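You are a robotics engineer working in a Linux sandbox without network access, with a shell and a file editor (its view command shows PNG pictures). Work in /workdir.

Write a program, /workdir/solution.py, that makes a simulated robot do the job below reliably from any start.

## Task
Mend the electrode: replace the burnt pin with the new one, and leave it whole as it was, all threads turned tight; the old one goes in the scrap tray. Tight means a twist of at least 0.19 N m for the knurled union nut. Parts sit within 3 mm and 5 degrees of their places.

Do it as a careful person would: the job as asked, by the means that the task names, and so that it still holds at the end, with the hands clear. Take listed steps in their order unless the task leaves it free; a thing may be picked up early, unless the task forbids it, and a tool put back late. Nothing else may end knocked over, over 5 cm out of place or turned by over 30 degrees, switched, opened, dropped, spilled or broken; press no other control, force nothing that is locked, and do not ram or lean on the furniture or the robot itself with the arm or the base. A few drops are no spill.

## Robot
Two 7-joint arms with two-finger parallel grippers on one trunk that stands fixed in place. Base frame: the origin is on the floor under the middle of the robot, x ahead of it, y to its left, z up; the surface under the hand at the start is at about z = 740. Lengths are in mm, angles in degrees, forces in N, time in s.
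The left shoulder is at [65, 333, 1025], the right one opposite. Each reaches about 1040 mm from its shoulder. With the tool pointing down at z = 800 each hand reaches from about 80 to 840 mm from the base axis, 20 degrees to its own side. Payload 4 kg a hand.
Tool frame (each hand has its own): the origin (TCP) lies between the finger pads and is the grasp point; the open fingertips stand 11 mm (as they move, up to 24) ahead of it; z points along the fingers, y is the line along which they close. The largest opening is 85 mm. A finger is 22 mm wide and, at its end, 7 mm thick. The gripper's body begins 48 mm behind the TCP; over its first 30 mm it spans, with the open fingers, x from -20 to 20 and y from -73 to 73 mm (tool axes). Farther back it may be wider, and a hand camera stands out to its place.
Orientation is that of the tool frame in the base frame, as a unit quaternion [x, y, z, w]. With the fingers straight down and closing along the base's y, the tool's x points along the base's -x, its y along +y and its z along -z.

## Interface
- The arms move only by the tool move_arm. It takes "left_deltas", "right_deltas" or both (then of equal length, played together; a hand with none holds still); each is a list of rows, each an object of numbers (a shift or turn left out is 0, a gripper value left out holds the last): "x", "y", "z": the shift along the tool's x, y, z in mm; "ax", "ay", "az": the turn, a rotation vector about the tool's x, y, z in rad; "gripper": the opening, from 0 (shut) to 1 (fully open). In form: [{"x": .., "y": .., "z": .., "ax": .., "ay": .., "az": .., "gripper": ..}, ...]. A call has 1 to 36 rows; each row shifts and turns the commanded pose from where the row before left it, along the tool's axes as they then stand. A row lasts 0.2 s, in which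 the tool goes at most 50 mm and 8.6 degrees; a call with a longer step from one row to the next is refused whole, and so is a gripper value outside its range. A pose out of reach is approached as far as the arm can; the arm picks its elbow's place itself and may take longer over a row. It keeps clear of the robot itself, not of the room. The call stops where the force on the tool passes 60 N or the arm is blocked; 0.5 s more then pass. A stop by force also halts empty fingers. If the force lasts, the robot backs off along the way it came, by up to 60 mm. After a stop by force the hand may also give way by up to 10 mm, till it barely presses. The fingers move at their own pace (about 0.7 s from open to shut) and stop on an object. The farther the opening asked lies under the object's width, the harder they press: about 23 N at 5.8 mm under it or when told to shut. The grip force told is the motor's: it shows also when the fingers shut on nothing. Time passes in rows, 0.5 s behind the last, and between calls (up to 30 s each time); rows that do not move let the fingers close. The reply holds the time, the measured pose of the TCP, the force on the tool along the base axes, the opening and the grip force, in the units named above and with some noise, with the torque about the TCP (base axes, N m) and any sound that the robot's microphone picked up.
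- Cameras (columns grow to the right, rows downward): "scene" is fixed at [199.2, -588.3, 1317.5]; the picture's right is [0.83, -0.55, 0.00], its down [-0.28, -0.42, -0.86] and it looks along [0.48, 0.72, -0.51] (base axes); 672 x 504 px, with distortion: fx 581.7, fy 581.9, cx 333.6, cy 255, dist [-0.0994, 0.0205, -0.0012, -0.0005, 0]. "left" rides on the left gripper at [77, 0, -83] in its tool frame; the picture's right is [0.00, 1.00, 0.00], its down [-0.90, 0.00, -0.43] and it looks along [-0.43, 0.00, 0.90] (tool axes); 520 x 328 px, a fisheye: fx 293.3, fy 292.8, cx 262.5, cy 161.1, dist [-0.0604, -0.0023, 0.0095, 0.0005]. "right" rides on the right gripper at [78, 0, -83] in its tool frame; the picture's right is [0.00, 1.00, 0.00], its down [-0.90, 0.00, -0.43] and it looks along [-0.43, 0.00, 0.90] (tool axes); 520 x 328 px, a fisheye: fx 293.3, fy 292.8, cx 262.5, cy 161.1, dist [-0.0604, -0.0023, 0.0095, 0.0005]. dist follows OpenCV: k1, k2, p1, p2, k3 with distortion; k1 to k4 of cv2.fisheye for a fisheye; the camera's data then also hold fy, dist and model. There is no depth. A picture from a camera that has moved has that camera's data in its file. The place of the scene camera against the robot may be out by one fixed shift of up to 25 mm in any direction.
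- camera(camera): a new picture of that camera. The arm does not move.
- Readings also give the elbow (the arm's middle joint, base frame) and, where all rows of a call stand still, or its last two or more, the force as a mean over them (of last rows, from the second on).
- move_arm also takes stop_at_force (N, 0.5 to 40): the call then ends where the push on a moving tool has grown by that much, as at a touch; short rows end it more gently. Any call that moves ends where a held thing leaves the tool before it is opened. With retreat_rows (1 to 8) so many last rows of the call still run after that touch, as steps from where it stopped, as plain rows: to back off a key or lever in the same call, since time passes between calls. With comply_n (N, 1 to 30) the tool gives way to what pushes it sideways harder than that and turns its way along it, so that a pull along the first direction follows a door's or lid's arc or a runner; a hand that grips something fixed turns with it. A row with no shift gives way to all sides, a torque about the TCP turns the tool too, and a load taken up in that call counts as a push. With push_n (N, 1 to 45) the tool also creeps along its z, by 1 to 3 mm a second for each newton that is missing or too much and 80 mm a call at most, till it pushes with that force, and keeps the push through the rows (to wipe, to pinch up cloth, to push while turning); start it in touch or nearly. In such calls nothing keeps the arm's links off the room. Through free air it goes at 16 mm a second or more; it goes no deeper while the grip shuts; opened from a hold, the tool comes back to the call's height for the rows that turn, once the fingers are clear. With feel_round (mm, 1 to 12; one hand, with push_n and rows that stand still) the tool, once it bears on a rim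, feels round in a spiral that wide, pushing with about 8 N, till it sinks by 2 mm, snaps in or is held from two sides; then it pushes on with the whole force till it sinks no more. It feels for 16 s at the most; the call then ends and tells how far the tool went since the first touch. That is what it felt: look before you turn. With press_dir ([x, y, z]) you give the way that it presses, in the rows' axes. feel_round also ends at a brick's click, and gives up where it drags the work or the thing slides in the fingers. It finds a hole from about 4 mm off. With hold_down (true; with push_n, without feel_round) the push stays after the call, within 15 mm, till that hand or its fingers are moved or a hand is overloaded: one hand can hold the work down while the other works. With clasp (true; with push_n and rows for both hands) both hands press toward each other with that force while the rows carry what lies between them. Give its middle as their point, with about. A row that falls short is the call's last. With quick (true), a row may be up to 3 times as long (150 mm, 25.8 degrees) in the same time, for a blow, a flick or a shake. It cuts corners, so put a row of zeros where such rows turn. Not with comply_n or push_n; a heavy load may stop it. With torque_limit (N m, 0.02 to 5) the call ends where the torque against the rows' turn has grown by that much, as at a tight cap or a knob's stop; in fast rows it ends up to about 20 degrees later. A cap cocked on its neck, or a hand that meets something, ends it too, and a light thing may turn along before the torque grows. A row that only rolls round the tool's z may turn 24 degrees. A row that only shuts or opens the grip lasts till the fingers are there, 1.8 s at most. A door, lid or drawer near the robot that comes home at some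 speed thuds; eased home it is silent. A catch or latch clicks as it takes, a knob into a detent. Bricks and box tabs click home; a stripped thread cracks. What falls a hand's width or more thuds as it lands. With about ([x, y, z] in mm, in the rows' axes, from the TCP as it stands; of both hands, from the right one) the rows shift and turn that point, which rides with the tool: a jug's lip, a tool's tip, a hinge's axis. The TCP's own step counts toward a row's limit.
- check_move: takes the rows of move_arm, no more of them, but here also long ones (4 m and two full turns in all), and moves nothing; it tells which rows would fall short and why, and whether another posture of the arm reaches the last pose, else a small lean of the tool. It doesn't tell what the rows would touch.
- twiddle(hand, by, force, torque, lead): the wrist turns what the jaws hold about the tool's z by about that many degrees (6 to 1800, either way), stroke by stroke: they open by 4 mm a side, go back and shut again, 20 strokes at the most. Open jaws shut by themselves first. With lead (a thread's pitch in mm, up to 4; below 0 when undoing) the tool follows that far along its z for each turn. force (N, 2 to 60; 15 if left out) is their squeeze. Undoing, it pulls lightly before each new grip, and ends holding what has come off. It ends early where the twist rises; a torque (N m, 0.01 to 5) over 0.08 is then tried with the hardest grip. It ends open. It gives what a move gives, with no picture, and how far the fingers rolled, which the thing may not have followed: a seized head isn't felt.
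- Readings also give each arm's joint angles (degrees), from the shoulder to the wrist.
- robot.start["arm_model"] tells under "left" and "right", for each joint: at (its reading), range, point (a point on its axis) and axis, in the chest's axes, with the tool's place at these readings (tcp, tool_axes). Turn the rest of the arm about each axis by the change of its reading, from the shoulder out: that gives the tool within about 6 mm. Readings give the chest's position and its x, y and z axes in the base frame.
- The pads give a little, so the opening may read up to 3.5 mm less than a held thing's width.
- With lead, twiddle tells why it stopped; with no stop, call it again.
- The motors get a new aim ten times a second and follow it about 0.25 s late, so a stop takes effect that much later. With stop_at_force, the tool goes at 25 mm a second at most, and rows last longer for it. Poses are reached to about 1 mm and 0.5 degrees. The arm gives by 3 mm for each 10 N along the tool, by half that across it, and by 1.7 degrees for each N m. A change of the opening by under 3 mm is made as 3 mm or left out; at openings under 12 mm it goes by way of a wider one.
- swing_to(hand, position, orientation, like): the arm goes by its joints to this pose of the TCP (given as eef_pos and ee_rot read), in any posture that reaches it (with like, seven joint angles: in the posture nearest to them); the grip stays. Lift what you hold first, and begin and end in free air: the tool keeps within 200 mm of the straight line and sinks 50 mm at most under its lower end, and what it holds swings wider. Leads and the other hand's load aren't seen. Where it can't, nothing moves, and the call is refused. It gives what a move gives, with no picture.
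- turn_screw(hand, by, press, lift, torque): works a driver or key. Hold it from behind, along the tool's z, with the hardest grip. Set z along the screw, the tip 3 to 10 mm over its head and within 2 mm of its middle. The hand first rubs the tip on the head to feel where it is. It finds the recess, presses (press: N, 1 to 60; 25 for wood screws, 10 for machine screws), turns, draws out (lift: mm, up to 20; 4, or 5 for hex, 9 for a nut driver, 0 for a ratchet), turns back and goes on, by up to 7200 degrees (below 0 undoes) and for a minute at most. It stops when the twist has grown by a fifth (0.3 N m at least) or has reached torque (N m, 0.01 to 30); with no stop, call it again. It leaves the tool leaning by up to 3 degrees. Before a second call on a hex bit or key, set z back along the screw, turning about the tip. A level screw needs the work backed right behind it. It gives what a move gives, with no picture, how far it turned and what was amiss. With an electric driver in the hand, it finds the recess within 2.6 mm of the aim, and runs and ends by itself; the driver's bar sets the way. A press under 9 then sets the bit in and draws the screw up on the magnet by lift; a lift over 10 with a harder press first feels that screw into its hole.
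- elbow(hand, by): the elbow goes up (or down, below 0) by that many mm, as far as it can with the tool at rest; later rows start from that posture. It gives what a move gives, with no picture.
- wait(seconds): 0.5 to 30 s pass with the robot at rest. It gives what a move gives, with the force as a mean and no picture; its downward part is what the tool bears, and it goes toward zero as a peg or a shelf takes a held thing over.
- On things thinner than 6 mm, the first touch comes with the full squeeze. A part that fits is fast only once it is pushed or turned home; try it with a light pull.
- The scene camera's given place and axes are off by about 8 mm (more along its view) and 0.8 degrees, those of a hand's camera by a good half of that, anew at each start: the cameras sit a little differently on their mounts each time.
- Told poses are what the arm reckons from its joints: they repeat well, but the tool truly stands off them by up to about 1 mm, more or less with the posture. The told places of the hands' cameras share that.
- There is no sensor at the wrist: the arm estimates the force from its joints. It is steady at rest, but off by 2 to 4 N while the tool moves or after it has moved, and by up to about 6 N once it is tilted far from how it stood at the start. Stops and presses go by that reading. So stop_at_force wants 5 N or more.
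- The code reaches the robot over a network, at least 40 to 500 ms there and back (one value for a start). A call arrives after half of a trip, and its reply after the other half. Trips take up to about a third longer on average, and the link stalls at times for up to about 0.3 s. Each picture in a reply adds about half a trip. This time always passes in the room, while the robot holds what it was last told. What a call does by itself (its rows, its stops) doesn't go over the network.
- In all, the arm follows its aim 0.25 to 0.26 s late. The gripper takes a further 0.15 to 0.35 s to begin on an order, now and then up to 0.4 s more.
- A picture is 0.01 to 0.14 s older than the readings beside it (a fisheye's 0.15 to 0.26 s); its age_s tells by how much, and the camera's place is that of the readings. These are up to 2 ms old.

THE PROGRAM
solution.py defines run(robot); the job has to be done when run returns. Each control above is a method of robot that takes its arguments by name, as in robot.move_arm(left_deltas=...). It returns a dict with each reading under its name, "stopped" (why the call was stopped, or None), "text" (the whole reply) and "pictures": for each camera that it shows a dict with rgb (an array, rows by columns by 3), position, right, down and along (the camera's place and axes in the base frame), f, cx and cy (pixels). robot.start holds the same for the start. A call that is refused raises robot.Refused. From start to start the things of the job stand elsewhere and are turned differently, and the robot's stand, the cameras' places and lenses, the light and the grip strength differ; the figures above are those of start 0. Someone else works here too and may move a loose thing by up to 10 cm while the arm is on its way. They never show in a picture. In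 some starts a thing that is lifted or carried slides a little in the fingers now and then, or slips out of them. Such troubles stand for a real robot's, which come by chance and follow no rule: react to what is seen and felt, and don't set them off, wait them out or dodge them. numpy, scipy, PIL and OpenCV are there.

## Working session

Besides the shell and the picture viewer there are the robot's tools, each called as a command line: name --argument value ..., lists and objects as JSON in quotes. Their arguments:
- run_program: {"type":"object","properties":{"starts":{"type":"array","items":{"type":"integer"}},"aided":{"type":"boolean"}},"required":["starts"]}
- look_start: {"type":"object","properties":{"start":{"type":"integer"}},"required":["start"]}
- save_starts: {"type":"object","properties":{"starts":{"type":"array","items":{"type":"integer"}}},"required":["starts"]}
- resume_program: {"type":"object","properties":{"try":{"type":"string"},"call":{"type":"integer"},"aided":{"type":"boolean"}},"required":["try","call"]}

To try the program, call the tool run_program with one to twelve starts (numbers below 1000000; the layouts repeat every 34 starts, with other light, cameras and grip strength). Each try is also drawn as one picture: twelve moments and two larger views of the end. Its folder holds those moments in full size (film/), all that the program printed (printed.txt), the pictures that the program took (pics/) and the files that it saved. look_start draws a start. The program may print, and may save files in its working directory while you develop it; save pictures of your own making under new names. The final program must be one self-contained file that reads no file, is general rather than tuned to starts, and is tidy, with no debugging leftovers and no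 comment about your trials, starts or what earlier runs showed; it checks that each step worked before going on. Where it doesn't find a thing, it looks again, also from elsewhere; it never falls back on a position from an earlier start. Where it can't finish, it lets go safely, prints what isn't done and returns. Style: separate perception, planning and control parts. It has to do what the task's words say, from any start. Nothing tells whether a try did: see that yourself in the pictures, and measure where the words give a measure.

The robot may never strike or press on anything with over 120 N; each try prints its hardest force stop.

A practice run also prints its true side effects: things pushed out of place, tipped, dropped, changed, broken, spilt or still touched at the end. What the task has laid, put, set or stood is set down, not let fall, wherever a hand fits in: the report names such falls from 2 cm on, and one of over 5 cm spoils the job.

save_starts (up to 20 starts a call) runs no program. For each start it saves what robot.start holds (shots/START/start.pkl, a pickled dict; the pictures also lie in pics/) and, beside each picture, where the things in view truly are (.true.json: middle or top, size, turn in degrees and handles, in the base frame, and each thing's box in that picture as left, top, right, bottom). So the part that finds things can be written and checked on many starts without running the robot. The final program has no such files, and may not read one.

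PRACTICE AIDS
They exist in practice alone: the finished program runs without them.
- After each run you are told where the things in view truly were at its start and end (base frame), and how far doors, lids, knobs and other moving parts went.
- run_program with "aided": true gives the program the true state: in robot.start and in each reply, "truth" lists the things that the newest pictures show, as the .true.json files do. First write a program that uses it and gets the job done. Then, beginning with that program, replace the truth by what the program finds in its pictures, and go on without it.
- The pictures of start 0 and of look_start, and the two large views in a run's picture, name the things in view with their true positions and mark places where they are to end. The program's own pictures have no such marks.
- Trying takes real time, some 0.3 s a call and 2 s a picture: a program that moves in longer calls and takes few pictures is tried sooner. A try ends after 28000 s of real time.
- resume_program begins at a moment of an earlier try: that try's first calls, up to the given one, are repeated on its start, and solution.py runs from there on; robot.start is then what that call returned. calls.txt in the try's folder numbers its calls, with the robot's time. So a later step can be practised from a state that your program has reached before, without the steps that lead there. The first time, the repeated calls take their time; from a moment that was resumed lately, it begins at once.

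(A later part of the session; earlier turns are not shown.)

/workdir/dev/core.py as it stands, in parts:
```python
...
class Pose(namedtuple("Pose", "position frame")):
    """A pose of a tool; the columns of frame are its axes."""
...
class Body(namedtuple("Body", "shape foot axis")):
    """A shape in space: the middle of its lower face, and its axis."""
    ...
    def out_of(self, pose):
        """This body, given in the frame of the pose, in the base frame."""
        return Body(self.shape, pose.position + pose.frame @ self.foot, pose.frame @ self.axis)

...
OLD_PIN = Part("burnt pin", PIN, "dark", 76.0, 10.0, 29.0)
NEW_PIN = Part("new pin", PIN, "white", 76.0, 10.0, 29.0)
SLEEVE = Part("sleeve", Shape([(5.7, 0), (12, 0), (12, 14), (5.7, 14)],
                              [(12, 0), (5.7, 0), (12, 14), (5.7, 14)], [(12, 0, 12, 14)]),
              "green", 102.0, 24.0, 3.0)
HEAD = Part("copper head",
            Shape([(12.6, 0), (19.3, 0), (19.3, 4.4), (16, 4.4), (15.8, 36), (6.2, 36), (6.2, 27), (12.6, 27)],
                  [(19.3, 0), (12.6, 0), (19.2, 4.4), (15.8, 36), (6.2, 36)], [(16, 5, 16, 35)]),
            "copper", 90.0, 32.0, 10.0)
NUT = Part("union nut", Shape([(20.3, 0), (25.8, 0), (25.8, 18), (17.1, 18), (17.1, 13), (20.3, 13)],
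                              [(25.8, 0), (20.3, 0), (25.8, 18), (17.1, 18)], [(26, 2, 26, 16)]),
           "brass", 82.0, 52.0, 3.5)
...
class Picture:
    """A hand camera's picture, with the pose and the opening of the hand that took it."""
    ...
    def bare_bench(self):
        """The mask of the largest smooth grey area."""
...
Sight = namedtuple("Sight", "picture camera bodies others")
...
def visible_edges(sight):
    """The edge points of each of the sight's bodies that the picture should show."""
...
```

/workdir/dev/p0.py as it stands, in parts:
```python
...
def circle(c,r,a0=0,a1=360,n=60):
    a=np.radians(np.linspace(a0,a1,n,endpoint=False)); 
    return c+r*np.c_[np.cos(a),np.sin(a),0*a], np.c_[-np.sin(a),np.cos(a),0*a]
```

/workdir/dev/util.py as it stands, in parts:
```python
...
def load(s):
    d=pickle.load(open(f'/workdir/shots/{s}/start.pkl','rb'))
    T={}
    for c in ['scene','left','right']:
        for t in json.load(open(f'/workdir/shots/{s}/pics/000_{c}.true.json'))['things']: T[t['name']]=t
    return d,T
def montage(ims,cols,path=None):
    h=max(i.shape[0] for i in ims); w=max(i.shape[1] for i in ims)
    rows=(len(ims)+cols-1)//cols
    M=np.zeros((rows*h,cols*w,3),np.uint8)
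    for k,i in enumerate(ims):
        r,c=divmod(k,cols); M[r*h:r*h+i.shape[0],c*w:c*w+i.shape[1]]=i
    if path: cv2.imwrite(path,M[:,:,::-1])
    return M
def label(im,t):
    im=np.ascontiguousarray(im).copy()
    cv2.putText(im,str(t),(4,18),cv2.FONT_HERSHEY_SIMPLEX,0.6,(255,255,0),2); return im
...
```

```bash
cd /workdir; wc -l runs/009_start0/printed.txt; grep -v "settle\|= locate\|= spot_on\|> spot_on\|= shut True" runs/009_start0/printed.txt | sed -e 's/\[0\.[0-9]s\]//' -e 's/hover=[^ ]* [^ ]* [^ ]* //' | cut -c1-200 | head -135
```

```text
644 runs/009_start0/printed.txt
   0    0.0 > survey
   2    5.9  = reach O(low=[598.6, 191.0, 1088.1] side=10 lean=-25)  left j=[43, 19, 31, 82, 1, 57, -26] 
   3    5.9  pic 0 left 
   5   11.5  = reach O(low=[615.3, -289.2, 1088.1] side=30 lean=-25)  right j=[2, 18, 9, 81, -19, 60, 41] 
   6   11.5  pic 1 right 
   6   11.5  = find_electrode [645.28, 111.61, 740.0]   
   6   11.5  = find_tray ([654.21, -224.52, 740.0], 90.15)   
   6   11.5  > true_camera right
   8   15.0   = reach O(low=[374.4, 466.2, 1044.9] side=23 lean=-0)  left j=[14, 5, 42, 101, -4, 73, 5] 
  10   18.5   = reach O(low=[614.5, 88.0, 989.9] side=37 lean=-15)  right j=[40, 45, 8, 50, -6, 69, 3] 
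  11   18.5   pic 2 right 
  13   20.9   = reach O(low=[587.8, 93.6, 911.9] side=17 lean=-42)  right j=[68, 41, 34, 95, -7, 10, -25] 
  14   20.9   pic 3 right 
  16   25.7   = reach O(low=[656.5, 25.4, 941.6] side=97 lean=-42)  right j=[-1, 61, -44, 52, -3, 64, 78] 
  17   25.7   pic 4 right 
  19   27.9   = reach O(low=[648.0, 91.1, 922.3] side=97 lean=-15)  right j=[24, 65, -27, 25, 11, 85, 61] 
  20   27.9   pic 5 right 
  20   27.9   = calibrate ([1.59, 5.37, 0.9, -0.36, 0.39, 0.11], [638.67, 101.16, 740.13], 0.64)   
  20   27.9  > true_camera left
  22   33.4   = reach O(low=[371.9, -469.0, 1044.9] side=-3 lean=-0)  right j=[-22, 5, 2, 101, 0, 73, 21] 
  24   37.1   = reach O(low=[638.7, 101.2, 995.1] side=-2 lean=-0)  left j=[31, 48, 27, 44, -19, 91, -10] 
  25   37.1   pic 6 left 
  27   41.5   = reach O(low=[638.7, 101.2, 935.1] side=-122 lean=-0)  left j=[22, 48, 3, 53, -2, 78, 101] 
  28   41.5   pic 7 left 
  30   46.0   = reach O(low=[574.0, 159.3, 941.7] side=-42 lean=-42)  left j=[-10, 24, -20, 117, -73, 15, 104] 
  31   46.0   pic 8 left 
  33   52.1   = reach O(low=[638.7, 101.2, 925.1] side=58 lean=-0)  left j=[40, 54, 51, 55, -39, 85, -58] 
  34   52.1   pic 9 left 
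  34   52.1   = calibrate ([-2.19, 0.67, -5.68, -0.32, -0.04, 0.09], [640.22, 100.23, 739.23], 0.66)   
  34   52.1  = find_part (B(mid=[610.7, 216.9, 772.0] tilt=0.0 hd=164), 0.57)   [('ew pin', [616.0, 214.0, 772.0], 0, -110.0)]
  34   52.1  = find_part (B(mid=[607.9, 206.9, 772.0] tilt=0.0 hd=-162), 0.55)   [('ew pin', [616.0, 214.0, 772.0], 0, -110.0)]
  34   52.1  = find_part (B(mid=[619.7, 213.1, 772.0] tilt=0.0 hd=-42), 0.64)   [('ew pin', [616.0, 214.0, 772.0], 0, -110.0)]
  34   52.1  = find_part (B(mid=[624.9, 141.8, 752.0] tilt=90.0 hd=89), 0.37)   [('ew pin', [616.0, 214.0, 772.0], 0, -110.0)]
  34   52.1  > locate new pin
  36   57.0    = reach O(low=[619.7, 213.1, 910.0] side=28 lean=-0)  left j=[34, 47, 45, 71, -33, 74, -17] 
  37   57.0    pic 10 left 
  37   57.0    = find_part (B(mid=[616.1, 214.7, 772.0] tilt=0.0 hd=-69), 0.52) [1.6s]  [('ew pin', [616.0, 214.0, 772.0], 0, -110.0)]
  39   62.8    = reach O(low=[616.1, 214.7, 892.0] side=-92 lean=-0)  left j=[20, 42, 16, 73, -12, 65, 89] 
  40   62.8    pic 11 left 
  40   62.8    = confirm_loose (B(mid=[616.3, 214.4, 772.0] tilt=0.0 hd=-41), 0.52)   [('ew pin', [616.0, 214.0, 772.0], 0, -110.0)]
  40   62.8 > locate union nut
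  42   65.5   = reach O(low=[640.2, 100.2, 930.2] side=-42 lean=-0)  left j=[32, 50, 28, 53, -21, 80, 32] 
  43   65.5   pic 12 left 
  43   65.5   = find_on_electrode (B(mid=[640.4, 100.7, 829.9] tilt=0.3 hd=91), 0.68)   [('on nut', [640.0, 100.0, 831.0], 0, -90.0)]
  43   65.5 = plan_carry Carry(left O(low=[640.4, 100.7, 845.2] side=-42 lean=-0) -> ([500.0, 110.0, 740.0], 0, 760.00))   [('on nut', [640.0, 100.0, 831.0], 0, -90.0)]
  43   65.5 > pick left union nut
  46   68.3  = reach O(low=[640.4, 100.7, 845.2] side=-42 lean=-0)  left j=[32, 50, 28, 55, -21, 78, 32] [('on nut', [640.0, 100.0, 831.0], 0, -90.0)]
  48   75.2  = creep True  p=[640.7, 101.0, 845.5] F=[0.1, 0.1, -0.3] T=0.22 w=70.3 j7=33.7 
  49   77.1  > undo_nut left
  50   80.5   = roll_by True  p=[639.9, 100.5, 846.8] F=[-4.4, -0.5, 1.3] T=0.13 w=50.9 j7=-104.3 
  52   86.1   = roll_by True  p=[641.0, 101.2, 846.4] F=[0.4, -0.2, 1.5] T=0.10 w=66.5 j7=64.4 
  54   91.1   = roll_by True  p=[639.5, 99.5, 847.3] F=[-3.1, -2.0, 0.4] T=0.15 w=52.0 j7=-63.1 
  56   95.4   = roll_by True  p=[640.5, 101.2, 847.2] F=[-0.3, 0.1, 1.2] T=0.24 w=66.5 j7=61.4 
  58  100.5   = roll_by True  p=[639.0, 98.6, 848.4] F=[-6.4, -0.5, 0.9] T=0.12 w=52.0 j7=-60.6 
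  60  105.2   = roll_by True  p=[641.1, 101.3, 848.3] F=[0.2, 0.0, 1.3] T=0.06 w=66.5 j7=61.6 
  62  110.1   = roll_by True  p=[639.3, 98.9, 849.1] F=[-4.4, -0.6, 1.4] T=-0.06 w=52.0 j7=-61.3 
  64  114.6   = roll_by True  p=[640.8, 101.0, 849.0] F=[0.2, -1.1, 0.8] T=0.19 w=66.5 j7=62.1 
  66  119.7   = roll_by True  p=[639.3, 99.2, 849.7] F=[-3.0, -1.6, 0.6] T=-0.09 w=52.0 j7=-62.1 
  68  124.1   = roll_by True  p=[641.2, 101.1, 850.6] F=[-1.0, -1.0, 0.2] T=0.15 w=66.5 j7=61.5 
  70  129.2   = roll_by True  p=[639.2, 98.7, 851.5] F=[-2.5, -0.8, 0.8] T=0.02 w=51.6 j7=-60.5 
  72  133.5   = roll_by True  p=[640.4, 101.4, 851.5] F=[0.4, 0.0, 1.6] T=0.18 w=66.5 j7=61.8 
  74  138.6   = roll_by True  p=[639.3, 98.8, 852.4] F=[-3.6, -1.4, 2.2] T=0.11 w=51.6 j7=-64.1 
  76  142.9   = roll_by True  p=[641.0, 100.8, 852.2] F=[-1.1, -1.5, 1.3] T=0.06 w=66.5 j7=62.0 
  78  147.8   = roll_by True  p=[639.4, 99.2, 852.9] F=[-2.9, -1.2, 0.4] T=0.09 w=51.1 j7=-61.1 
  80  152.1   = roll_by True  p=[640.8, 101.1, 853.3] F=[1.3, 0.7, 1.2] T=0.18 w=66.0 j7=62.3 
  82  157.2   = roll_by True  p=[639.9, 100.1, 854.0] F=[-3.2, -1.1, 1.0] T=0.07 w=50.9 j7=-61.6 
  84  161.7   = roll_by True  p=[640.8, 100.7, 853.9] F=[0.1, -0.6, 1.2] T=0.19 w=66.5 j7=62.1 
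  86  166.8   = roll_by True  p=[639.8, 99.4, 854.5] F=[-5.7, 0.4, 0.5] T=0.02 w=50.4 j7=-63.2 
  87  172.1   = creep True  p=[641.0, 101.1, 920.2] F=[0.1, 0.1, -2.5] T=-0.06 w=50.4 j7=-66.2 
  87  172.1 > put left union nut
  89  175.0  = reach O(low=[499.2, 109.5, 767.3] side=33 lean=0)  left j=[61, 55, 62, 97, -54, 63, -14] [('on nut', [640.0, 100.0, 831.0], 0, -90.0)]
  89  175.0  > set_down left union nut ([500.0, 110.0, 740.0], 0, 760.00)
  90  175.0   pic 13 left held B(mid=[500.5, 110.0, 785.7] tilt=0.1 hd=-169) in hand B(mid=[1.0, 0.0, 18.3] tilt=179.6 hd=180)[('on nut', [501.0, 110.0, 787.0], 0, -133.0)]
  90  175.0   = find_in_hand (B(mid=[1.3, 0.2, 18.3] tilt=179.6 hd=-179), 0.68)   
  90  175.0   = spot_is_free True   
  92  179.9   = creep True  p=[499.2, 108.8, 766.4] F=[0.3, 0.4, 0.3] T=0.26 w=50.4 j7=-12.9 
  92  179.9  = set_down True   [('on nut', [501.0, 110.0, 787.0], 0, -133.0)]
  94  182.3 > locate union nut
  96  184.2   = reach O(low=[500.3, 109.3, 910.0] side=33 lean=-0)  left j=[64, 46, 69, 90, -45, 74, -21] 
  97  184.2   pic 14 left 
  97  184.2   = find_part (B(mid=[500.3, 110.4, 748.9] tilt=0.0 hd=92), 0.77)   [('on nut', [500.0, 109.0, 749.0], 0, -132.0)]
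  99  188.9   = reach O(low=[500.3, 110.4, 868.9] side=-87 lean=-0)  left j=[49, 38, 37, 93, -27, 56, 84] 
 100  188.9   pic 15 left 
 100  188.9   = confirm_loose (B(mid=[500.4, 109.7, 749.0] tilt=0.0 hd=-106), 0.77)   [('on nut', [500.0, 109.0, 749.0], 0, -132.0)]
 100  188.9 > locate copper head
 102  192.1   = reach O(low=[640.2, 100.2, 947.2] side=-22 lean=-0)  left j=[39, 53, 50, 52, -38, 87, 20] 
 103  192.1   pic 16 left 
 103  192.1   = find_on_electrode (B(mid=[640.3, 100.5, 846.0] tilt=0.1 hd=115), 0.72)   [('r head', [641.0, 101.0, 848.0], 0, -92.0)]
 103  192.1 = plan_carry Carry(left O(low=[640.3, 100.5, 861.8] side=-22 lean=-0) -> ([580.0, -50.0, 740.0], 0, 760.00))   [('r head', [641.0, 101.0, 848.0], 0, -92.0)]
 103  192.1 > pick left copper head
 106  195.2  = reach O(low=[640.3, 100.5, 861.8] side=-22 lean=-0)  left j=[41, 55, 51, 55, -40, 84, 21] [('r head', [641.0, 101.0, 848.0], 0, -92.0)]
 108  200.8  = creep True  p=[640.6, 100.5, 860.5] F=[-0.1, -0.5, 2.3] T=0.19 w=49.9 j7=23.1 
 110  206.9  = creep True  p=[640.4, 100.4, 916.0] F=[0.1, -0.6, -1.1] T=0.12 w=31.6 j7=21.2 
 110  206.9 > put left copper head
 112  209.9  = reach O(low=[580.4, -50.1, 772.8] side=-17 lean=0)  left j=[54, 64, 48, 57, -44, 74, 3] [('r head', [641.0, 101.0, 848.0], 0, -92.0)]
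 112  209.9  > set_down left copper head ([580.0, -50.0, 740.0], 0, 760.00)
 113  209.9   pic 17 left held B(mid=[579.9, -50.3, 789.7] tilt=0.2 hd=83) in hand B(mid=[-0.4, 0.0, 14.8] tilt=180.0 hd=180)[('r head', [580.0, -50.0, 792.0], 0, -86.0)]
 113  209.9   = find_in_hand (B(mid=[-0.7, -0.1, 14.7] tilt=180.0 hd=163), 0.66)   
 113  209.9   = spot_is_free True   
 115  214.5   = creep True  p=[580.8, -49.8, 770.7] F=[-0.5, 0.4, -0.5] T=0.04 w=31.6 j7=4.8 
 115  214.5  = set_down True   [('r head', [580.0, -50.0, 792.0], 0, -86.0)]
 117  216.9 > locate copper head
 119  218.5   = reach O(low=[580.2, -49.5, 910.0] side=-17 lean=-0)  left j=[53, 58, 51, 49, -42, 86, 0] 
 120  218.5   pic 18 left 
 120  218.5   = find_part (B(mid=[581.1, -49.0, 758.0] tilt=0.0 hd=-76), 0.74)   [('r head', [581.0, -50.0, 758.0], 0, -86.0)]
 122  223.3   = reach O(low=[581.1, -49.0, 878.0] side=-136 lean=-0)  left j=[47, 55, 29, 52, -24, 77, 112] 
 123  223.3   pic 19 left 
 123  223.3   = confirm_loose (B(mid=[581.0, -49.5, 758.0] tilt=0.0 hd=171), 0.69)   [('r head', [581.0, -50.0, 758.0], 0, -86.0)]
 123  223.3 > locate sleeve
 125  227.6   = reach O(low=[640.2, 100.2, 948.2] side=-22 lean=-0)  left j=[40, 53, 52, 51, -39, 88, 20] 
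 126  227.6   pic 20 left 
 126  227.6   = find_on_electrode (B(mid=[640.4, 100.9, 847.8] tilt=0.2 hd=90), 0.57)   [('sleeve', [640.0, 101.0, 849.0], 0, -91.0)]
 126  227.6 = plan_carry Carry(left O(low=[640.4, 100.9, 868.1] side=-22 lean=-0) -> ([520.0, 210.0, 740.0], 0, 760.00))   [('sleeve', [640.0, 101.0, 849.0], 0, -91.0)]
 126  227.6 > pick left sleeve
 129  230.3  = reach O(low=[640.4, 100.9, 868.1] side=-22 lean=-0)  left j=[41, 55, 51, 55, -40, 84, 21] [('sleeve', [640.0, 101.0, 849.0], 0, -91.0)]
 131  235.6  = creep True  p=[640.3, 100.8, 868.7] F=[-0.2, 0.2, 1.1] T=0.08 w=42.0 j7=23.7 
 133  241.0  = creep True  p=[640.2, 101.2, 918.2] F=[0.5, -1.5, 0.8] T=0.13 w=23.6 j7=21.5 
 133  241.0 > put left sleeve
 135  244.0  = reach O(low=[520.0, 210.0, 767.9] side=-15 lean=0)  left j=[45, 48, 51, 100, -46, 55, 40] [('sleeve', [640.0, 101.0, 849.0], 0, -91.0)]
 135  244.0  > set_down left sleeve ([520.0, 210.0, 740.0], 0, 760.00)
 136  244.0   pic 21 left held B(mid=[519.5, 210.1, 780.8] tilt=0.5 hd=22) in hand B(mid=[0.1, 0.0, 20.9] tilt=179.9 hd=180)[('sleeve', [519.0, 210.0, 782.0], 1, -84.0)]
 136  244.0   = find_in_hand (B(mid=[-0.1, -0.1, 20.9] tilt=179.9 hd=-180), 0.64)   
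 136  244.0   = spot_is_free True   
 138  248.6   = creep True  p=[519.2, 209.6, 767.0] F=[0.3, -1.1, 1.3] T=0.30 w=23.6 j7=42.4 
 138  248.6  = set_down True   [('sleeve', [519.0, 210.0, 782.0], 1, -84.0)]
 140  250.8 > locate sleeve
 142  252.6   = reach O(low=[519.2, 209.7, 910.0] side=5 lean=-0)  left j=[51, 41, 63, 94, -39, 69, 15] 
 143  252.6   pic 22 left 
 143  252.6   = find_part (B(mid=[520.7, 211.2, 747.0] tilt=0.0 hd=-27), 0.63)   [('sleeve', [520.0, 210.0, 747.0], 0, -84.0)]
 145  257.1   = reach O(low=[520.7, 211.2, 867.0] side=125 lean=-0)  left j=[56, 59, 84, 97, -60, 81, -88] 
 146  257.1   pic 23 left 
 146  257.1   = confirm_loose (B(mid=[520.3, 210.5, 747.0] tilt=0.0 hd=124), 0.60)   [('sleeve', [520.0, 210.0, 747.0], 0, -84.0)]
 146  257.1 > locate burnt pin
 148  260.2   = reach O(low=[640.2, 100.2, 947.2] side=58 lean=-0)  left j=[44, 58, 70, 53, -54, 94, -53] 
 149  260.2   pic 24 left 
```

View /workdir/runs/009_start0/film.png

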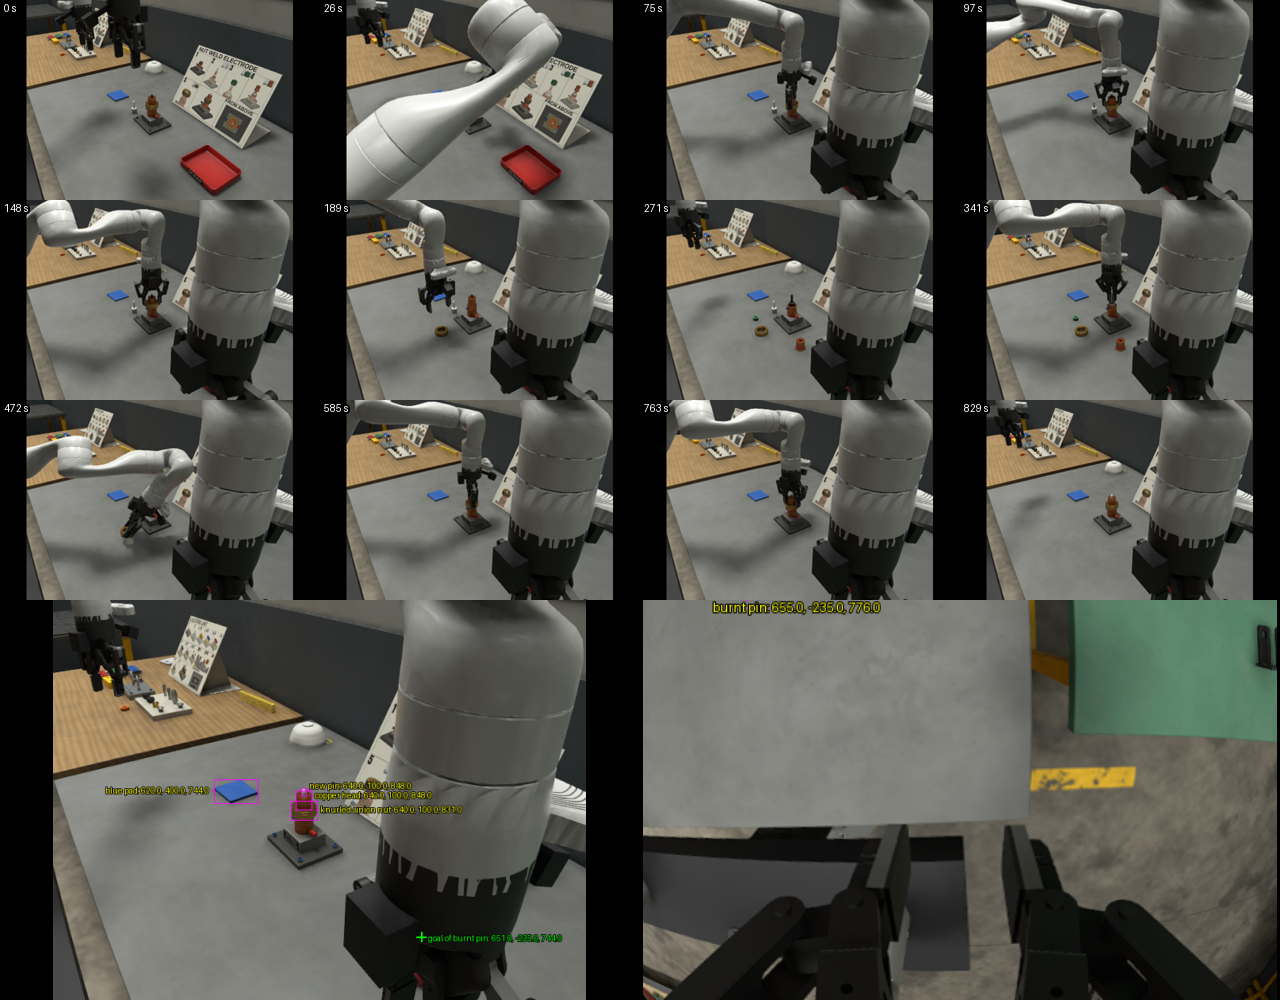

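```bash
cd /workdir; cat > dev/tr.sh <<'E'
#!/bin/bash
# usage: tr.sh run from to [grep -v extra]
f=$(ls -d /workdir/runs/$1*|head -1)/printed.txt
awk -v a=$2 -v b=$3 '($1+0>=a && $1+0<=b) || $1 !~ /^[0-9]+$/' $f | grep -v "settle\|= locate\|= spot_on\|> spot_on\|= shut True\|pic [0-9]* [a-z]* $\|= set_down True\|> set_down\|> insert\|spot_is_free True${4:+\|$4}" | sed -e 's/\[[0-9]\.[0-9]s\]//' -e 's/hover=[^ ]* [^ ]* [^ ]* //' -e 's/\.0\([],]\)/\1/g' -e 's/, /,/g' -e 's/  */ /g' -e "/reach\|plan_carry/s/\[('.*//" | cut -c1-230
E
chmod +x dev/tr.sh; dev/tr.sh 009 149 500 "roll_by\|reach" | cut -c1-190
```

```text
 149 260.2 = find_on_electrode (B(mid=[639.9,100.6,845.8] tilt=0.2 hd=147),0.61) [('nt pin',[640,100,848],0,-92.0)]
 149 260.2 > spot_tray
 152 263.7 = find_tray ([654.07,-234.12,740],90.42) 
 152 263.7 = plan_carry Carry(right O(low=[635,99.1,869.3] side=17 lean=-12) -> ([654.07,-234.12,744],0,770.00)) 
 154 269.1 > pick right burnt pin
 159 280.8 = creep True p=[634.8,99.3,869.2] F=[0.9,-0.5,0.8] T=0.24 w=33.6 j7=-27.2 
 161 286.6 = creep True p=[634.5,99,918.4] F=[0.5,0.7,-0.5] T=0.02 w=10.0 j7=-26.0 
 161 286.6 > put right burnt pin
 164 289.6 pic 26 right held B(mid=[654,-234,816] tilt=0.1 hd=102) in hand B(mid=[0.1,0,24.2] tilt=168.0 hd=-0)[('nt pin',[654,-235,818],0,-99.0)]
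 164 289.6 = find_in_hand (B(mid=[-0.4,-0.2,23] tilt=167.9 hd=0),0.58) 
 166 294.5 = creep True p=[649.9,-234.6,797.6] F=[-1.2,-0.7,-0.7] T=0.21 w=10.0 j7=-9.9 
 168 297.2 > locate burnt pin
 173 305.8 = find_part (B(mid=[655.7,-233.5,772] tilt=0.0 hd=-158),0.66) [('nt pin',[655,-235,776],0,-99.0)]
 176 309.0 = confirm_loose (B(mid=[655.9,-233.8,775] tilt=0.0 hd=-143),0.66) [('nt pin',[655,-235,776],0,-99.0)]
 176 309.0 > locate new pin
 179 312.8 = find_part (B(mid=[616.1,214.3,772] tilt=0.0 hd=-63),0.52) [('ew pin',[616,214,772],0,-110.0)]
 182 318.7 = confirm_loose (B(mid=[615.4,213.9,772] tilt=0.0 hd=-8),0.53) [('ew pin',[616,214,772],0,-110.0)]
 182 318.7 = plan_carry Carry(left O(low=[615.4,213.9,793.8] side=48 lean=-0) -> ([640.22,100.23,815.23],0,829.23)) 
 182 318.7 > pick left new pin
 188 328.6 = creep True p=[616.5,214.1,793.1] F=[-0.1,-1,2] T=0.18 w=33.6 j7=-22.5 
 190 334.2 = creep True p=[615.9,213.9,843.2] F=[0.5,-1.1,0.6] T=0.11 w=10.0 j7=-24.5 
 190 334.2 > put left new pin
 193 336.6 pic 32 left held B(mid=[639.6,100.2,876.7] tilt=0.4 hd=-148) in hand B(mid=[-0.5,-0,21.2] tilt=179.9 hd=-0)[('ew pin',[639,100,877],1,-120.0)]
 193 336.6 = find_in_hand (B(mid=[-0.6,-0.1,21.2] tilt=179.9 hd=7),0.64) 
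 193 336.6 = electrode_shift [-0.28,0.55,0] 
 195 340.9 = creep True p=[640.9,101.1,869.2] F=[0.6,-0.1,5.4] T=0.13 w=10.0 j7=-32.5 
 195 340.9 = insert True [('ew pin',[639,100,877],1,-120.0)]
 197 343.4 > locate new pin
 200 345.0 = find_on_electrode (B(mid=[640.2,100.7,846.2] tilt=0.2 hd=95),0.36) [('ew pin',[640,100,848],0,-119.0)]
 200 345.0 > locate sleeve
 203 347.2 = find_part (B(mid=[520.4,210.5,747] tilt=0.0 hd=16),0.63) [('sleeve',[520,210,747],0,-84.0)]
 206 351.8 = confirm_loose (B(mid=[520.3,210.5,747] tilt=0.0 hd=82),0.62) [('sleeve',[520,210,747],0,-84.0)]
 206 351.8 = plan_carry Carry(left O(low=[520.3,210.5,767.4] side=65 lean=-0) -> ([640.22,100.23,841.23],0,878.23)) 
 206 351.8 > pick left sleeve
 212 360.9 = creep True p=[521.1,210.6,767] F=[1.3,-0.6,1.7] T=0.17 w=41.5 j7=-27.8 
 214 366.9 = creep True p=[520.9,210,812.3] F=[-0.9,-0.2,1.5] T=0.06 w=24.0 j7=-30.4 
 214 366.9 > put left sleeve
 217 369.9 pic 37 left held B(mid=[639.7,99.7,898.9] tilt=0.1 hd=-133) in hand B(mid=[-0.4,0,20.3] tilt=179.8 hd=0)[('sleeve',[639,99,899],0,-91.0)]
 217 369.9 = find_in_hand (B(mid=[-3.2,0.2,24.8] tilt=179.0 hd=-2),0.65) 
 217 369.9 = electrode_shift [-0.12,0.56,0] 
 219 375.6 = creep True p=[641.3,102.3,871.2] F=[-1.8,-3.3,3.4] T=0.31 w=24.0 j7=-50.9 
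 219 375.6 = insert True [('sleeve',[639,99,899],0,-91.0)]
 221 378.1 > locate sleeve
 224 379.7 = find_on_electrode (B(mid=[640,100.2,848.6] tilt=0.0 hd=54),0.45) [('sleeve',[640,100,849],0,-89.0)]
 224 379.7 > locate copper head
 227 381.9 = find_part (B(mid=[581.1,-49,758] tilt=0.0 hd=-49),0.69) [('r head',[581,-50,758],0,-86.0)]
 230 386.6 = confirm_loose (B(mid=[581.2,-49.8,758] tilt=0.0 hd=-153),0.69) [('r head',[581,-50,758],0,-86.0)]
 230 386.6 = plan_carry Carry(left O(low=[581.2,-49.8,773.7] side=-37 lean=-0) -> ([640.22,100.23,829.23],0,878.23)) 
 230 386.6 > pick left copper head
 236 396.6 = creep True p=[581.2,-49.6,774.5] F=[-0.1,-1.2,2.3] T=0.25 w=49.9 j7=25.5 
 238 402.1 = creep True p=[581.9,-50.3,819.6] F=[0.7,-0.2,0.4] T=-0.01 w=31.6 j7=24.5 
 238 402.1 > put left copper head
 241 405.1 pic 42 left held B(mid=[640.8,100.4,910.7] tilt=0.1 hd=74) in hand B(mid=[0.2,0,16.6] tilt=179.9 hd=0)[('r head',[640,101,911],0,-72.0)]
 241 405.1 = find_in_hand (B(mid=[0.1,-0.1,16.6] tilt=179.9 hd=2),0.65) 
 241 405.1 = electrode_shift [-0.22,0.02,0] 
 243 411.7 = creep True p=[639.6,99.8,864.4] F=[-0.1,-1,4.4] T=0.21 w=31.6 j7=26.2 
 243 411.7 = insert True [('r head',[640,101,911],0,-72.0)]
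 245 414.3 > locate copper head
 248 415.8 = find_on_electrode (B(mid=[640.3,101.5,847.7] tilt=0.4 hd=99),0.65) [('r head',[640,100,848],0,-72.0)]
 248 415.8 > locate union nut
 251 418.0 = find_part (B(mid=[500.5,110.6,748.9] tilt=0.0 hd=-26),0.74) [('on nut',[500,109,749],0,-132.0)]
 254 422.9 = confirm_loose (B(mid=[500,109.8,749] tilt=0.0 hd=53),0.75) [('on nut',[500,109,749],0,-132.0)]
 254 422.9 = plan_carry Carry(left O(low=[500,109.8,764.3] side=53 lean=-0) -> ([640.22,100.23,827.23],0,878.23)) 
 254 422.9 > pick left union nut
 260 432.3 = creep True p=[499.7,110,764.1] F=[0.4,-0.4,2.3] T=0.12 w=70.0 j7=-27.6 
 262 438.2 = creep True p=[500.4,109.5,809.4] F=[-0.4,-1.3,-0.2] T=0.16 w=51.6 j7=-29.9 
 262 438.2 > put left union nut
 264 440.1 | move_arm heard: thud stopped in row 5 (left hand): the held thing left the tool; the commanded pose is now the measured one
 264 440.1 ! put Mishap a part slipped out of the fingers
Trying again: a part slipped out of the fingers.
 264 440.1 > recover left union nut
 265 441.7 = creep True p=[522.2,108,928.8] F=[0,-0.7,1.3] T=-0.02 w=0.0 j7=-35.3 
 265 441.7 > locate union nut
 268 443.3 = find_part (B(mid=[515,83.1,765.8] tilt=90.0 hd=125),0.60) [('on nut',[514,82,766],90,-146.0)]
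 271 447.6 = confirm_loose (B(mid=[514.5,82,765.8] tilt=90.0 hd=125),0.60) [('on nut',[514,82,766],90,-146.0)]
 271 447.6 = plan_carry Carry(left O(low=[504.2,96.6,769.7] side=-55 lean=-55) -> ([500,110,740],0,760.00)) 
 271 447.6 > pick left union nut
 277 458.9 = creep True p=[503.7,95.7,769.8] F=[1.3,-1.5,1] T=0.15 w=70.8 j7=168.4 
 279 465.5 = creep True p=[504.2,95.7,829] F=[1.9,-1.5,-1.5] T=-0.01 w=51.1 j7=162.5 
 279 465.5 > put left union nut
 282 469.8 pic 50 left held B(mid=[500.5,110.1,782.7] tilt=0.2 hd=115) in hand B(mid=[7,0,17] tilt=144.9 hd=-180)[('on nut',[500,110,783],1,163.0)]
 282 469.8 = find_in_hand (B(mid=[6.9,0,17] tilt=144.9 hd=-180),0.79) 
 282 469.8 = spot_is_free False 
 282 469.8 = set_down False [('on nut',[500,110,783],1,163.0)]
 285 472.5 pic 51 left held B(mid=[499.5,50.2,782.6] tilt=0.2 hd=-30) in hand B(mid=[6.9,0,17] tilt=144.9 hd=-180)[('on nut',[499,50,783],1,-143.0)]
 285 472.5 = find_in_hand (B(mid=[6.9,-0.2,17] tilt=144.9 hd=-180),0.75) 
 285 472.5 = spot_is_free False 
 285 472.5 = set_down False [('on nut',[499,50,783],1,-143.0)]
 288 475.2 pic 52 left held B(mid=[499.5,170,782.8] tilt=0.2 hd=173) in hand B(mid=[6.9,-0.2,17] tilt=144.9 hd=-180)[('on nut',[500,170,783],1,169.0)]
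 288 475.2 = find_in_hand (B(mid=[6.9,-0.5,17.1] tilt=144.8 hd=-180),0.79) 
 288 475.2 = spot_is_free False 
 288 475.2 = set_down False [('on nut',[500,170,783],1,169.0)]
 291 478.1 pic 53 left held B(mid=[600.3,-50.5,783.2] tilt=0.3 hd=-145) in hand B(mid=[6.9,-0.5,17.1] tilt=144.8 hd=-180)[('on nut',[600,-50,784],1,115.0)]
 291 478.1 = find_in_hand (B(mid=[4.5,0.2,19.8] tilt=144.7 hd=-180),0.75) 
 291 478.1 = spot_is_free False 
 291 478.1 = set_down False [('on nut',[600,-50,784],1,115.0)]
 294 480.5 pic 54 left held B(mid=[521,-9.6,782.8] tilt=0.4 hd=47) in hand B(mid=[4.5,0.2,19.8] tilt=144.7 hd=-180)[('on nut',[520,-13,784],1,153.0)]
 294 480.5 = find_in_hand (B(mid=[4.9,0,19.8] tilt=144.7 hd=-180),0.80) 
 294 480.5 = spot_is_free False 
 294 480.5 = set_down False [('on nut',[520,-13,784],1,153.0)]
 297 485.3 pic 55 left held B(mid=[520.4,230.2,783.6] tilt=0.2 hd=35) in hand B(mid=[4.9,0,19.8] tilt=144.7 hd=-180)[('on nut',[524,229,785],1,-123.0)]
 297 485.3 = find_in_hand (B(mid=[5.3,-0.2,19.8] tilt=144.8 hd=-180),0.77) 
 297 485.3 = spot_is_free False 
 297 485.3 = set_down False [('on nut',[524,229,785],1,-123.0)]
 300 490.7 pic 56 left held B(mid=[540.7,-69.6,782.7] tilt=0.2 hd=-66) in hand B(mid=[5.3,-0.2,19.8] tilt=144.8 hd=-180)[('on nut',[539,-72,784],1,130.0)]
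 300 490.7 = find_in_hand (B(mid=[5.2,-0,19.8] tilt=144.8 hd=-180),0.75) 
 300 490.7 = spot_is_free False 
 300 490.7 = set_down False [('on nut',[539,-72,784],1,130.0)]
 303 493.4 pic 57 left held B(mid=[440,109.7,784] tilt=0.2 hd=74) in hand B(mid=[5.2,-0,19.8] tilt=144.8 hd=-180)[('on nut',[441,107,785],1,179.0)]
 303 493.4 = find_in_hand (B(mid=[5.6,-0.4,19.8] tilt=144.8 hd=-180),0.80) 
 303 493.4 = spot_is_free False 
 303 493.4 = set_down False [('on nut',[441,107,785],1,179.0)]
 306 495.6 pic 58 left held B(mid=[460.4,10.2,783] tilt=0.4 hd=40) in hand B(mid=[5.6,-0.4,19.8] tilt=144.8 hd=-180)[('on nut',[462,8,784],1,-170.0)]
 306 495.6 = find_in_hand (B(mid=[5.6,-0.7,19.8] tilt=144.8 hd=-180),0.80) 
 306 495.6 = spot_is_free False 
 306 495.6 = set_down False [('on nut',[462,8,784],1,-170.0)]
 309 497.5 pic 59 left held B(mid=[479.7,-49.6,782.4] tilt=0.3 hd=-32) in hand B(mid=[5.6,-0.7,19.8] tilt=144.8 hd=-180)[('on nut',[479,-52,784],1,167.0)]
 309 497.5 = find_in_hand (B(mid=[5.3,-0.4,19.7] tilt=144.8 hd=-180),0.81) 
 309 497.5 = spot_is_free False 
 309 497.5 = set_down False [('on nut',[479,-52,784],1,167.0)]
 312 499.9 pic 60 left held B(mid=[500.1,110.4,782.9] tilt=0.1 hd=40) in hand B(mid=[5.3,-0.4,19.7] tilt=144.8 hd=-180)[('on nut',[500,107,784],1,163.0)]
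 312 499.9 = find_in_hand (B(mid=[5.1,-0.4,19.7] tilt=144.8 hd=-180),0.81) 
 312 499.9 = spot_is_free False 
 312 499.9 = set_down False [('on nut',[500,107,784],1,163.0)]
 315 502.2 pic 61 left held B(mid=[499.5,50.1,783.5] tilt=0.3 hd=32) in hand B(mid=[5.1,-0.4,19.7] tilt=144.8 hd=-180)[('on nut',[501,47,785],1,-163.0)]
 315 502.2 = find_in_hand (B(mid=[5.5,-0.4,19.7] tilt=144.9 hd=-180),0.79) 
 315 502.2 = spot_is_free False 
 315 502.2 = set_down False [('on nut',[501,47,785],1,-163.0)]
 318 504.5 pic 62 left held B(mid=[500.4,170.2,783] tilt=0.2 hd=-25) in hand B(mid=[5.5,-0.4,19.7] tilt=144.9 hd=-180)[('on nut',[500,167,785],1,169.0)]
 318 504.5 = find_in_hand (B(mid=[5,-0.5,19.6] tilt=144.9 hd=-180),0.81) 
 318 504.5 = spot_is_free False 
 318 504.5 = set_down False [('on nut',[500,167,785],1,169.0)]
 320 507.5 | move_arm stopped in row 8 (left hand): the held thing left the tool; the commanded pose is now the measured one
 320 507.5 ! put Mishap a part slipped out of the fingers
Trying again: a part slipped out of the fingers.
 320 507.5 > recover left union nut
 322 517.8 = creep True p=[594.7,-55.1,928.5] F=[-0.1,-1.1,0.8] T=-0.09 w=0.0 j7=94.5 
 322 517.8 > locate union nut
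 325 521.2 = find_part (B(mid=[595.2,-53.9,749] tilt=0.0 hd=-78),0.80) [('on nut',[594,-54,749],0,126.0)]
 328 526.8 = confirm_loose (B(mid=[594.6,-53.6,749] tilt=0.0 hd=-80),0.81) [('on nut',[594,-54,749],0,126.0)]
 328 526.8 = plan_carry Carry(left O(low=[594.6,-53.6,764.3] side=4 lean=-0) -> ([640.22,100.23,827.23],0,878.23)) 
 328 526.8 > pick left union nut
 334 536.5 = creep True p=[594.2,-53.5,764.2] F=[0.9,0,0.6] T=0.04 w=70.3 j7=-18.7 
 336 541.8 | move_arm stopped in row 13 (left hand): the held thing left the tool; the commanded pose is now the measured one
 336 541.8 ! creep Mishap a part slipped out of the fingers
 336 541.8 ! pick Mishap a part slipped out of the fingers
Trying again: a part slipped out of the fingers.
 336 541.8 > recover left union nut
 339 553.9 = creep True p=[594.6,-54.6,926.4] F=[0.8,-1.4,-0.3] T=0.09 w=70.8 j7=-24.8 
 339 553.9 > locate union nut
 342 555.1 = find_part (B(mid=[594.9,-47.8,748.9] tilt=0.0 hd=20),0.78) [('on nut',[594,-49,749],0,125.0)]
 345 559.9 = confirm_loose (B(mid=[594.9,-49.3,749] tilt=0.0 hd=-43),0.73) [('on nut',[594,-49,749],0,125.0)]
 345 559.9 = plan_carry Carry(left O(low=[594.9,-49.3,764.3] side=-56 lean=-0) -> ([640.22,100.23,827.23],0,878.23)) 
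 345 559.9 > pick left union nut
 350 568.3 = creep True p=[594.8,-49.3,764] F=[0.9,-0.6,2.7] T=0.04 w=70.8 j7=38.0 
 352 574.2 = creep True p=[594.6,-49.4,808.4] F=[0.9,0,-1.7] T=-0.11 w=52.0 j7=37.5 
 352 574.2 > put left union nut
 355 577.3 pic 69 left held B(mid=[639.7,100,901.7] tilt=0.3 hd=166) in hand B(mid=[-0.2,0,15.5] tilt=179.9 hd=-180)[('on nut',[640,100,902],0,158.0)]
 355 577.3 = find_in_hand (B(mid=[0,-0.1,15.5] tilt=179.9 hd=-179),0.73) 
 355 577.3 = electrode_shift [-0.11,-0.21,0] 
 357 584.2 = creep True p=[639.6,100,852.5] F=[0.7,-0.7,4.9] T=0.25 w=52.0 j7=21.3 
 357 584.2 = insert True [('on nut',[640,100,902],0,158.0)]
 357 584.2 > do_up_nut left
 367 613.9 | move_arm stopped in row 6 (left hand): the torque grew by the amount asked; the commanded pose is now the measured one
 367 613.9 > wring left
 393 641.9 = wring False 
 396 649.2 | move_arm stopped in row 10 (left hand): the torque grew by the amount asked; the commanded pose is now the measured one
 396 649.2 > wring left
 422 677.3 = wring False 
 429 696.7 | move_arm stopped in row 3 (left hand): the torque grew by the amount asked; the commanded pose is now the measured one
 429 696.7 > wring left
 455 724.7 = wring False 
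 462 747.2 | move_arm stopped in row 9 (left hand): the torque grew by the amount asked; the commanded pose is now the measured one
 462 747.2 > wring left
 488 775.3 = wring False 
 495 798.7 | move_arm stopped in row 13 (left hand): the torque grew by the amount asked; the commanded pose is now the measured one
 495 798.7 > wring left
```

```bash
cd /workdir; awk '$1>=357 && $1<=516' runs/009_start0/printed.txt | grep "settle\|roll_by\|shut\|wring" | awk '{ if ($4=="settle") {printf "%s ", $(NF-2)} else if ($4=="roll_by" && prev=="settle") {} else {print ""; print $0}; if ($4!="roll_by" || prev!="settle") prev=$4 }' | sed -e 's/  */ /g' -e 's/\[0.0s\]//' | grep -v '^$' | cut -c1-200
cat > dev/lg.py <<'E'
exec(open('/workdir/dev/core.py').read())
from util import *
import pickle,glob
PARTS={p.name:p for p in (OLD_PIN,NEW_PIN,SLEEVE,HEAD,NUT)}
TN={'burnt pin':'burnt pin','new pin':'new pin','sleeve':'sleeve','copper head':'copper head','union nut':'nut'}
def loadlog(run):
    return pickle.load(open(glob.glob(f'/workdir/runs/{run}*/log.pkl')[0],'rb'))
def pic(e): return Picture(e['data'],e['mount'],Pose(*e['pose']),e['opening'])
def bodies(d): return {PARTS[k]:Body(PARTS[k].shape,*v) for k,v in d.items()}
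def held(e): return Body(PARTS[e['held'][0]].shape,*e['held'][1:])
def truth(e,part):
    return next((t for t in e['truth'] if TN[part.name] in t['name']),None)
def draw(im,p,bs,others=[],col=(0,255,0),k=1):
    for ed in visible_edges(Sight(p,p.camera,list(bs),list(others))):
        for x,y in ed.pixels: cv2.circle(im,(int(round((x+.5)*k-.5)),int(round((y+.5)*k-.5))),0 if k<2 else 1,col,-1)
    return im
def bright(im,g=0.7): return (255*(im/255.)**g).astype(np.uint8)
E
cd dev; cat > t6.py <<'E'
from lg import *
L=loadlog('009'); ims=[]
for i in (13,37,50,52,32,33):
    e=L['pics'][i]; p=pic(e); im=bright(p.data['rgb'].copy())
    if e['held']: draw(im,p,[held(e).out_of(p.pose)])
    if i in(13,50,52): im[p.bare_bench(),2]//=2
    ims.append(label(im,i))
montage(ims,3,'../pics/a.png')
m=np.zeros(L['bare'].shape+(3,),np.uint8); m[L['bare']]=150; m[L['low']]=(200,0,0)
for j,x in enumerate(L['back']): m[int((x-300)/5),j]=(0,255,0)
cv2.imwrite('../pics/b.png',cv2.resize(m[::-1,::-1,::-1],None,fx=2,fy=2,interpolation=0))
E
python3 t6.py
```

```text
T=0.24 
 362 596.4 = shut True  p=[639.6, 100.2, 850.0] F=[1.0, -0.5, 0.5] T=0.25 w=51.1 j7=-101.7 
 363 603.0 = roll_by True  p=[639.5, 99.7, 849.1] F=[0.9, -0.2, -0.1] T=0.19 w=51.1 j7=103.7 
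 365 609.5 = roll_by True  p=[639.7, 99.6, 849.7] F=[-0.1, -1.6, 0.3] T=0.07 w=66.8 j7=-102.9 
 366 611.4 = shut True  p=[639.8, 99.8, 849.5] F=[-0.2, -1.7, 0.4] T=0.02 w=52.0 j7=-102.8 
 367 613.9 = roll_by False  p=[639.5, 99.9, 849.4] F=[0.8, -0.3, 1.1] T=0.16 w=52.0 j7=-54.9 
 367 613.9 > wring left
 368 614.9 = roll_by True  p=[639.5, 99.9, 849.4] F=[1.7, -0.6, 0.5] T=0.02 w=52.0 j7=-53.6 
T=0.06 T=0.04 T=0.26 T=0.12 T=0.10 T=0.12 T=-0.01 T=0.02 T=0.16 T=0.10 T=-0.02 T=0.06 T=0.04 
 393 641.9 = wring False 
 394 644.1 = roll_by True  p=[639.9, 99.8, 849.2] F=[1.0, -1.4, 0.9] T=0.03 w=66.5 j7=-115.5 
 395 645.8 = shut True  p=[639.9, 99.8, 849.1] F=[1.0, -1.4, 1.0] T=0.03 w=51.6 j7=-115.5 
 396 649.2 = roll_by False  p=[639.4, 99.8, 848.6] F=[-0.6, -1.4, 1.2] T=0.16 w=51.6 j7=-37.4 
 396 649.2 > wring left
 397 650.2 = roll_by True  p=[639.4, 99.9, 848.6] F=[0.5, -0.9, 1.6] T=0.03 w=51.6 j7=-36.2 
T=-0.01 T=0.12 T=0.03 T=0.17 T=0.10 T=0.18 T=0.25 T=0.13 T=0.19 T=0.20 T=0.16 T=0.12 T=0.10 
 422 677.3 = wring False 
 423 679.8 = roll_by True  p=[639.4, 99.6, 848.6] F=[2.2, -0.8, 0.5] T=-0.01 w=66.5 j7=-115.2 
 424 681.6 = shut True  p=[639.9, 99.8, 849.0] F=[2.2, -1.1, 0.7] T=0.09 w=52.0 j7=-115.1 
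 425 688.0 = roll_by True  p=[639.8, 100.2, 847.6] F=[2.8, 0.9, 1.3] T=0.09 w=52.0 j7=104.1 
 427 693.8 = roll_by True  p=[639.2, 99.9, 848.2] F=[1.5, -0.2, 0.8] T=-0.04 w=66.5 j7=-104.1 
 428 695.6 = shut True  p=[639.8, 99.9, 848.8] F=[1.6, -0.1, 1.0] T=-0.07 w=50.9 j7=-104.1 
 429 696.7 = roll_by False  p=[639.7, 99.9, 848.7] F=[0.4, -0.2, 1.4] T=0.06 w=50.9 j7=-95.9 
 429 696.7 > wring left
 430 697.7 = roll_by True  p=[639.7, 99.9, 848.7] F=[0.5, 0.1, 1.8] T=0.15 w=50.9 j7=-94.7 
T=0.12 T=0.07 T=0.13 T=0.13 T=0.12 T=0.13 T=0.14 T=0.19 T=0.19 T=0.16 T=0.08 T=0.02 T=0.01 
 455 724.7 = wring False 
 456 726.2 = roll_by True  p=[640.0, 100.0, 848.2] F=[0.1, -1.2, 0.4] T=0.18 w=66.5 j7=-118.2 
 457 728.1 = shut True  p=[639.7, 99.8, 848.5] F=[0.1, -1.2, 0.5] T=0.16 w=52.0 j7=-118.1 
 458 734.5 = roll_by True  p=[639.6, 100.3, 847.4] F=[0.6, -1.1, -2.2] T=-0.05 w=52.0 j7=105.8 
 460 741.6 = roll_by True  p=[639.3, 99.7, 848.4] F=[0.9, -0.8, 1.8] T=0.02 w=66.5 j7=-105.7 
 461 743.3 = shut True  p=[639.7, 99.9, 848.6] F=[1.0, -0.8, 1.9] T=0.03 w=50.4 j7=-105.7 
 462 747.2 = roll_by False  p=[639.3, 100.0, 848.3] F=[0.0, -1.5, 0.7] T=0.12 w=50.4 j7=-26.1 
 462 747.2 > wring left
 463 748.3 = roll_by True  p=[639.3, 100.0, 848.2] F=[0.2, -1.6, 0.5] T=0.29 w=50.4 j7=-25.3 
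T=0.29 T=0.24 T=0.17 T=0.18 T=0.10 T=0.04 T=-0.01 T=0.07 T=0.01 T=-0.01 T=0.10 T=0.10 T=0.06 
 488 775.3 = wring False 
 489 778.0 = roll_by True  p=[639.3, 100.2, 848.6] F=[0.9, -0.1, -0.2] T=0.05 w=66.0 j7=-114.9 
 490 779.8 = shut True  p=[639.5, 100.1, 848.9] F=[0.8, 0.2, 1.3] T=0.07 w=51.6 j7=-114.8 
 491 787.8 = roll_by True  p=[639.4, 100.1, 847.7] F=[1.1, -2.8, 0.8] T=0.08 w=51.6 j7=106.6 
 493 793.6 = roll_by True  p=[639.1, 99.6, 847.8] F=[1.3, 0.9, -0.2] T=0.11 w=66.5 j7=-106.4 
 494 795.4 = shut True  p=[639.5, 100.1, 847.9] F=[1.1, 0.8, -0.1] T=0.12 w=51.6 j7=-106.3 
 495 798.7 = roll_by False  p=[639.0, 99.8, 848.0] F=[0.3, 0.1, 0.0] T=-0.20 w=49.9 j7=5.9 
 495 798.7 > wring left
 496 799.9 = roll_by True  p=[639.0, 99.8, 848.0] F=[-0.2, -0.6, 0.5] T=0.34 w=49.9 j7=6.2 
T=0.29 T=0.40 T=0.27 T=0.26 T=0.40 T=0.41 T=0.53 T=0.48 T=0.59 T=0.13 
 515 820.5 = wring True 
```

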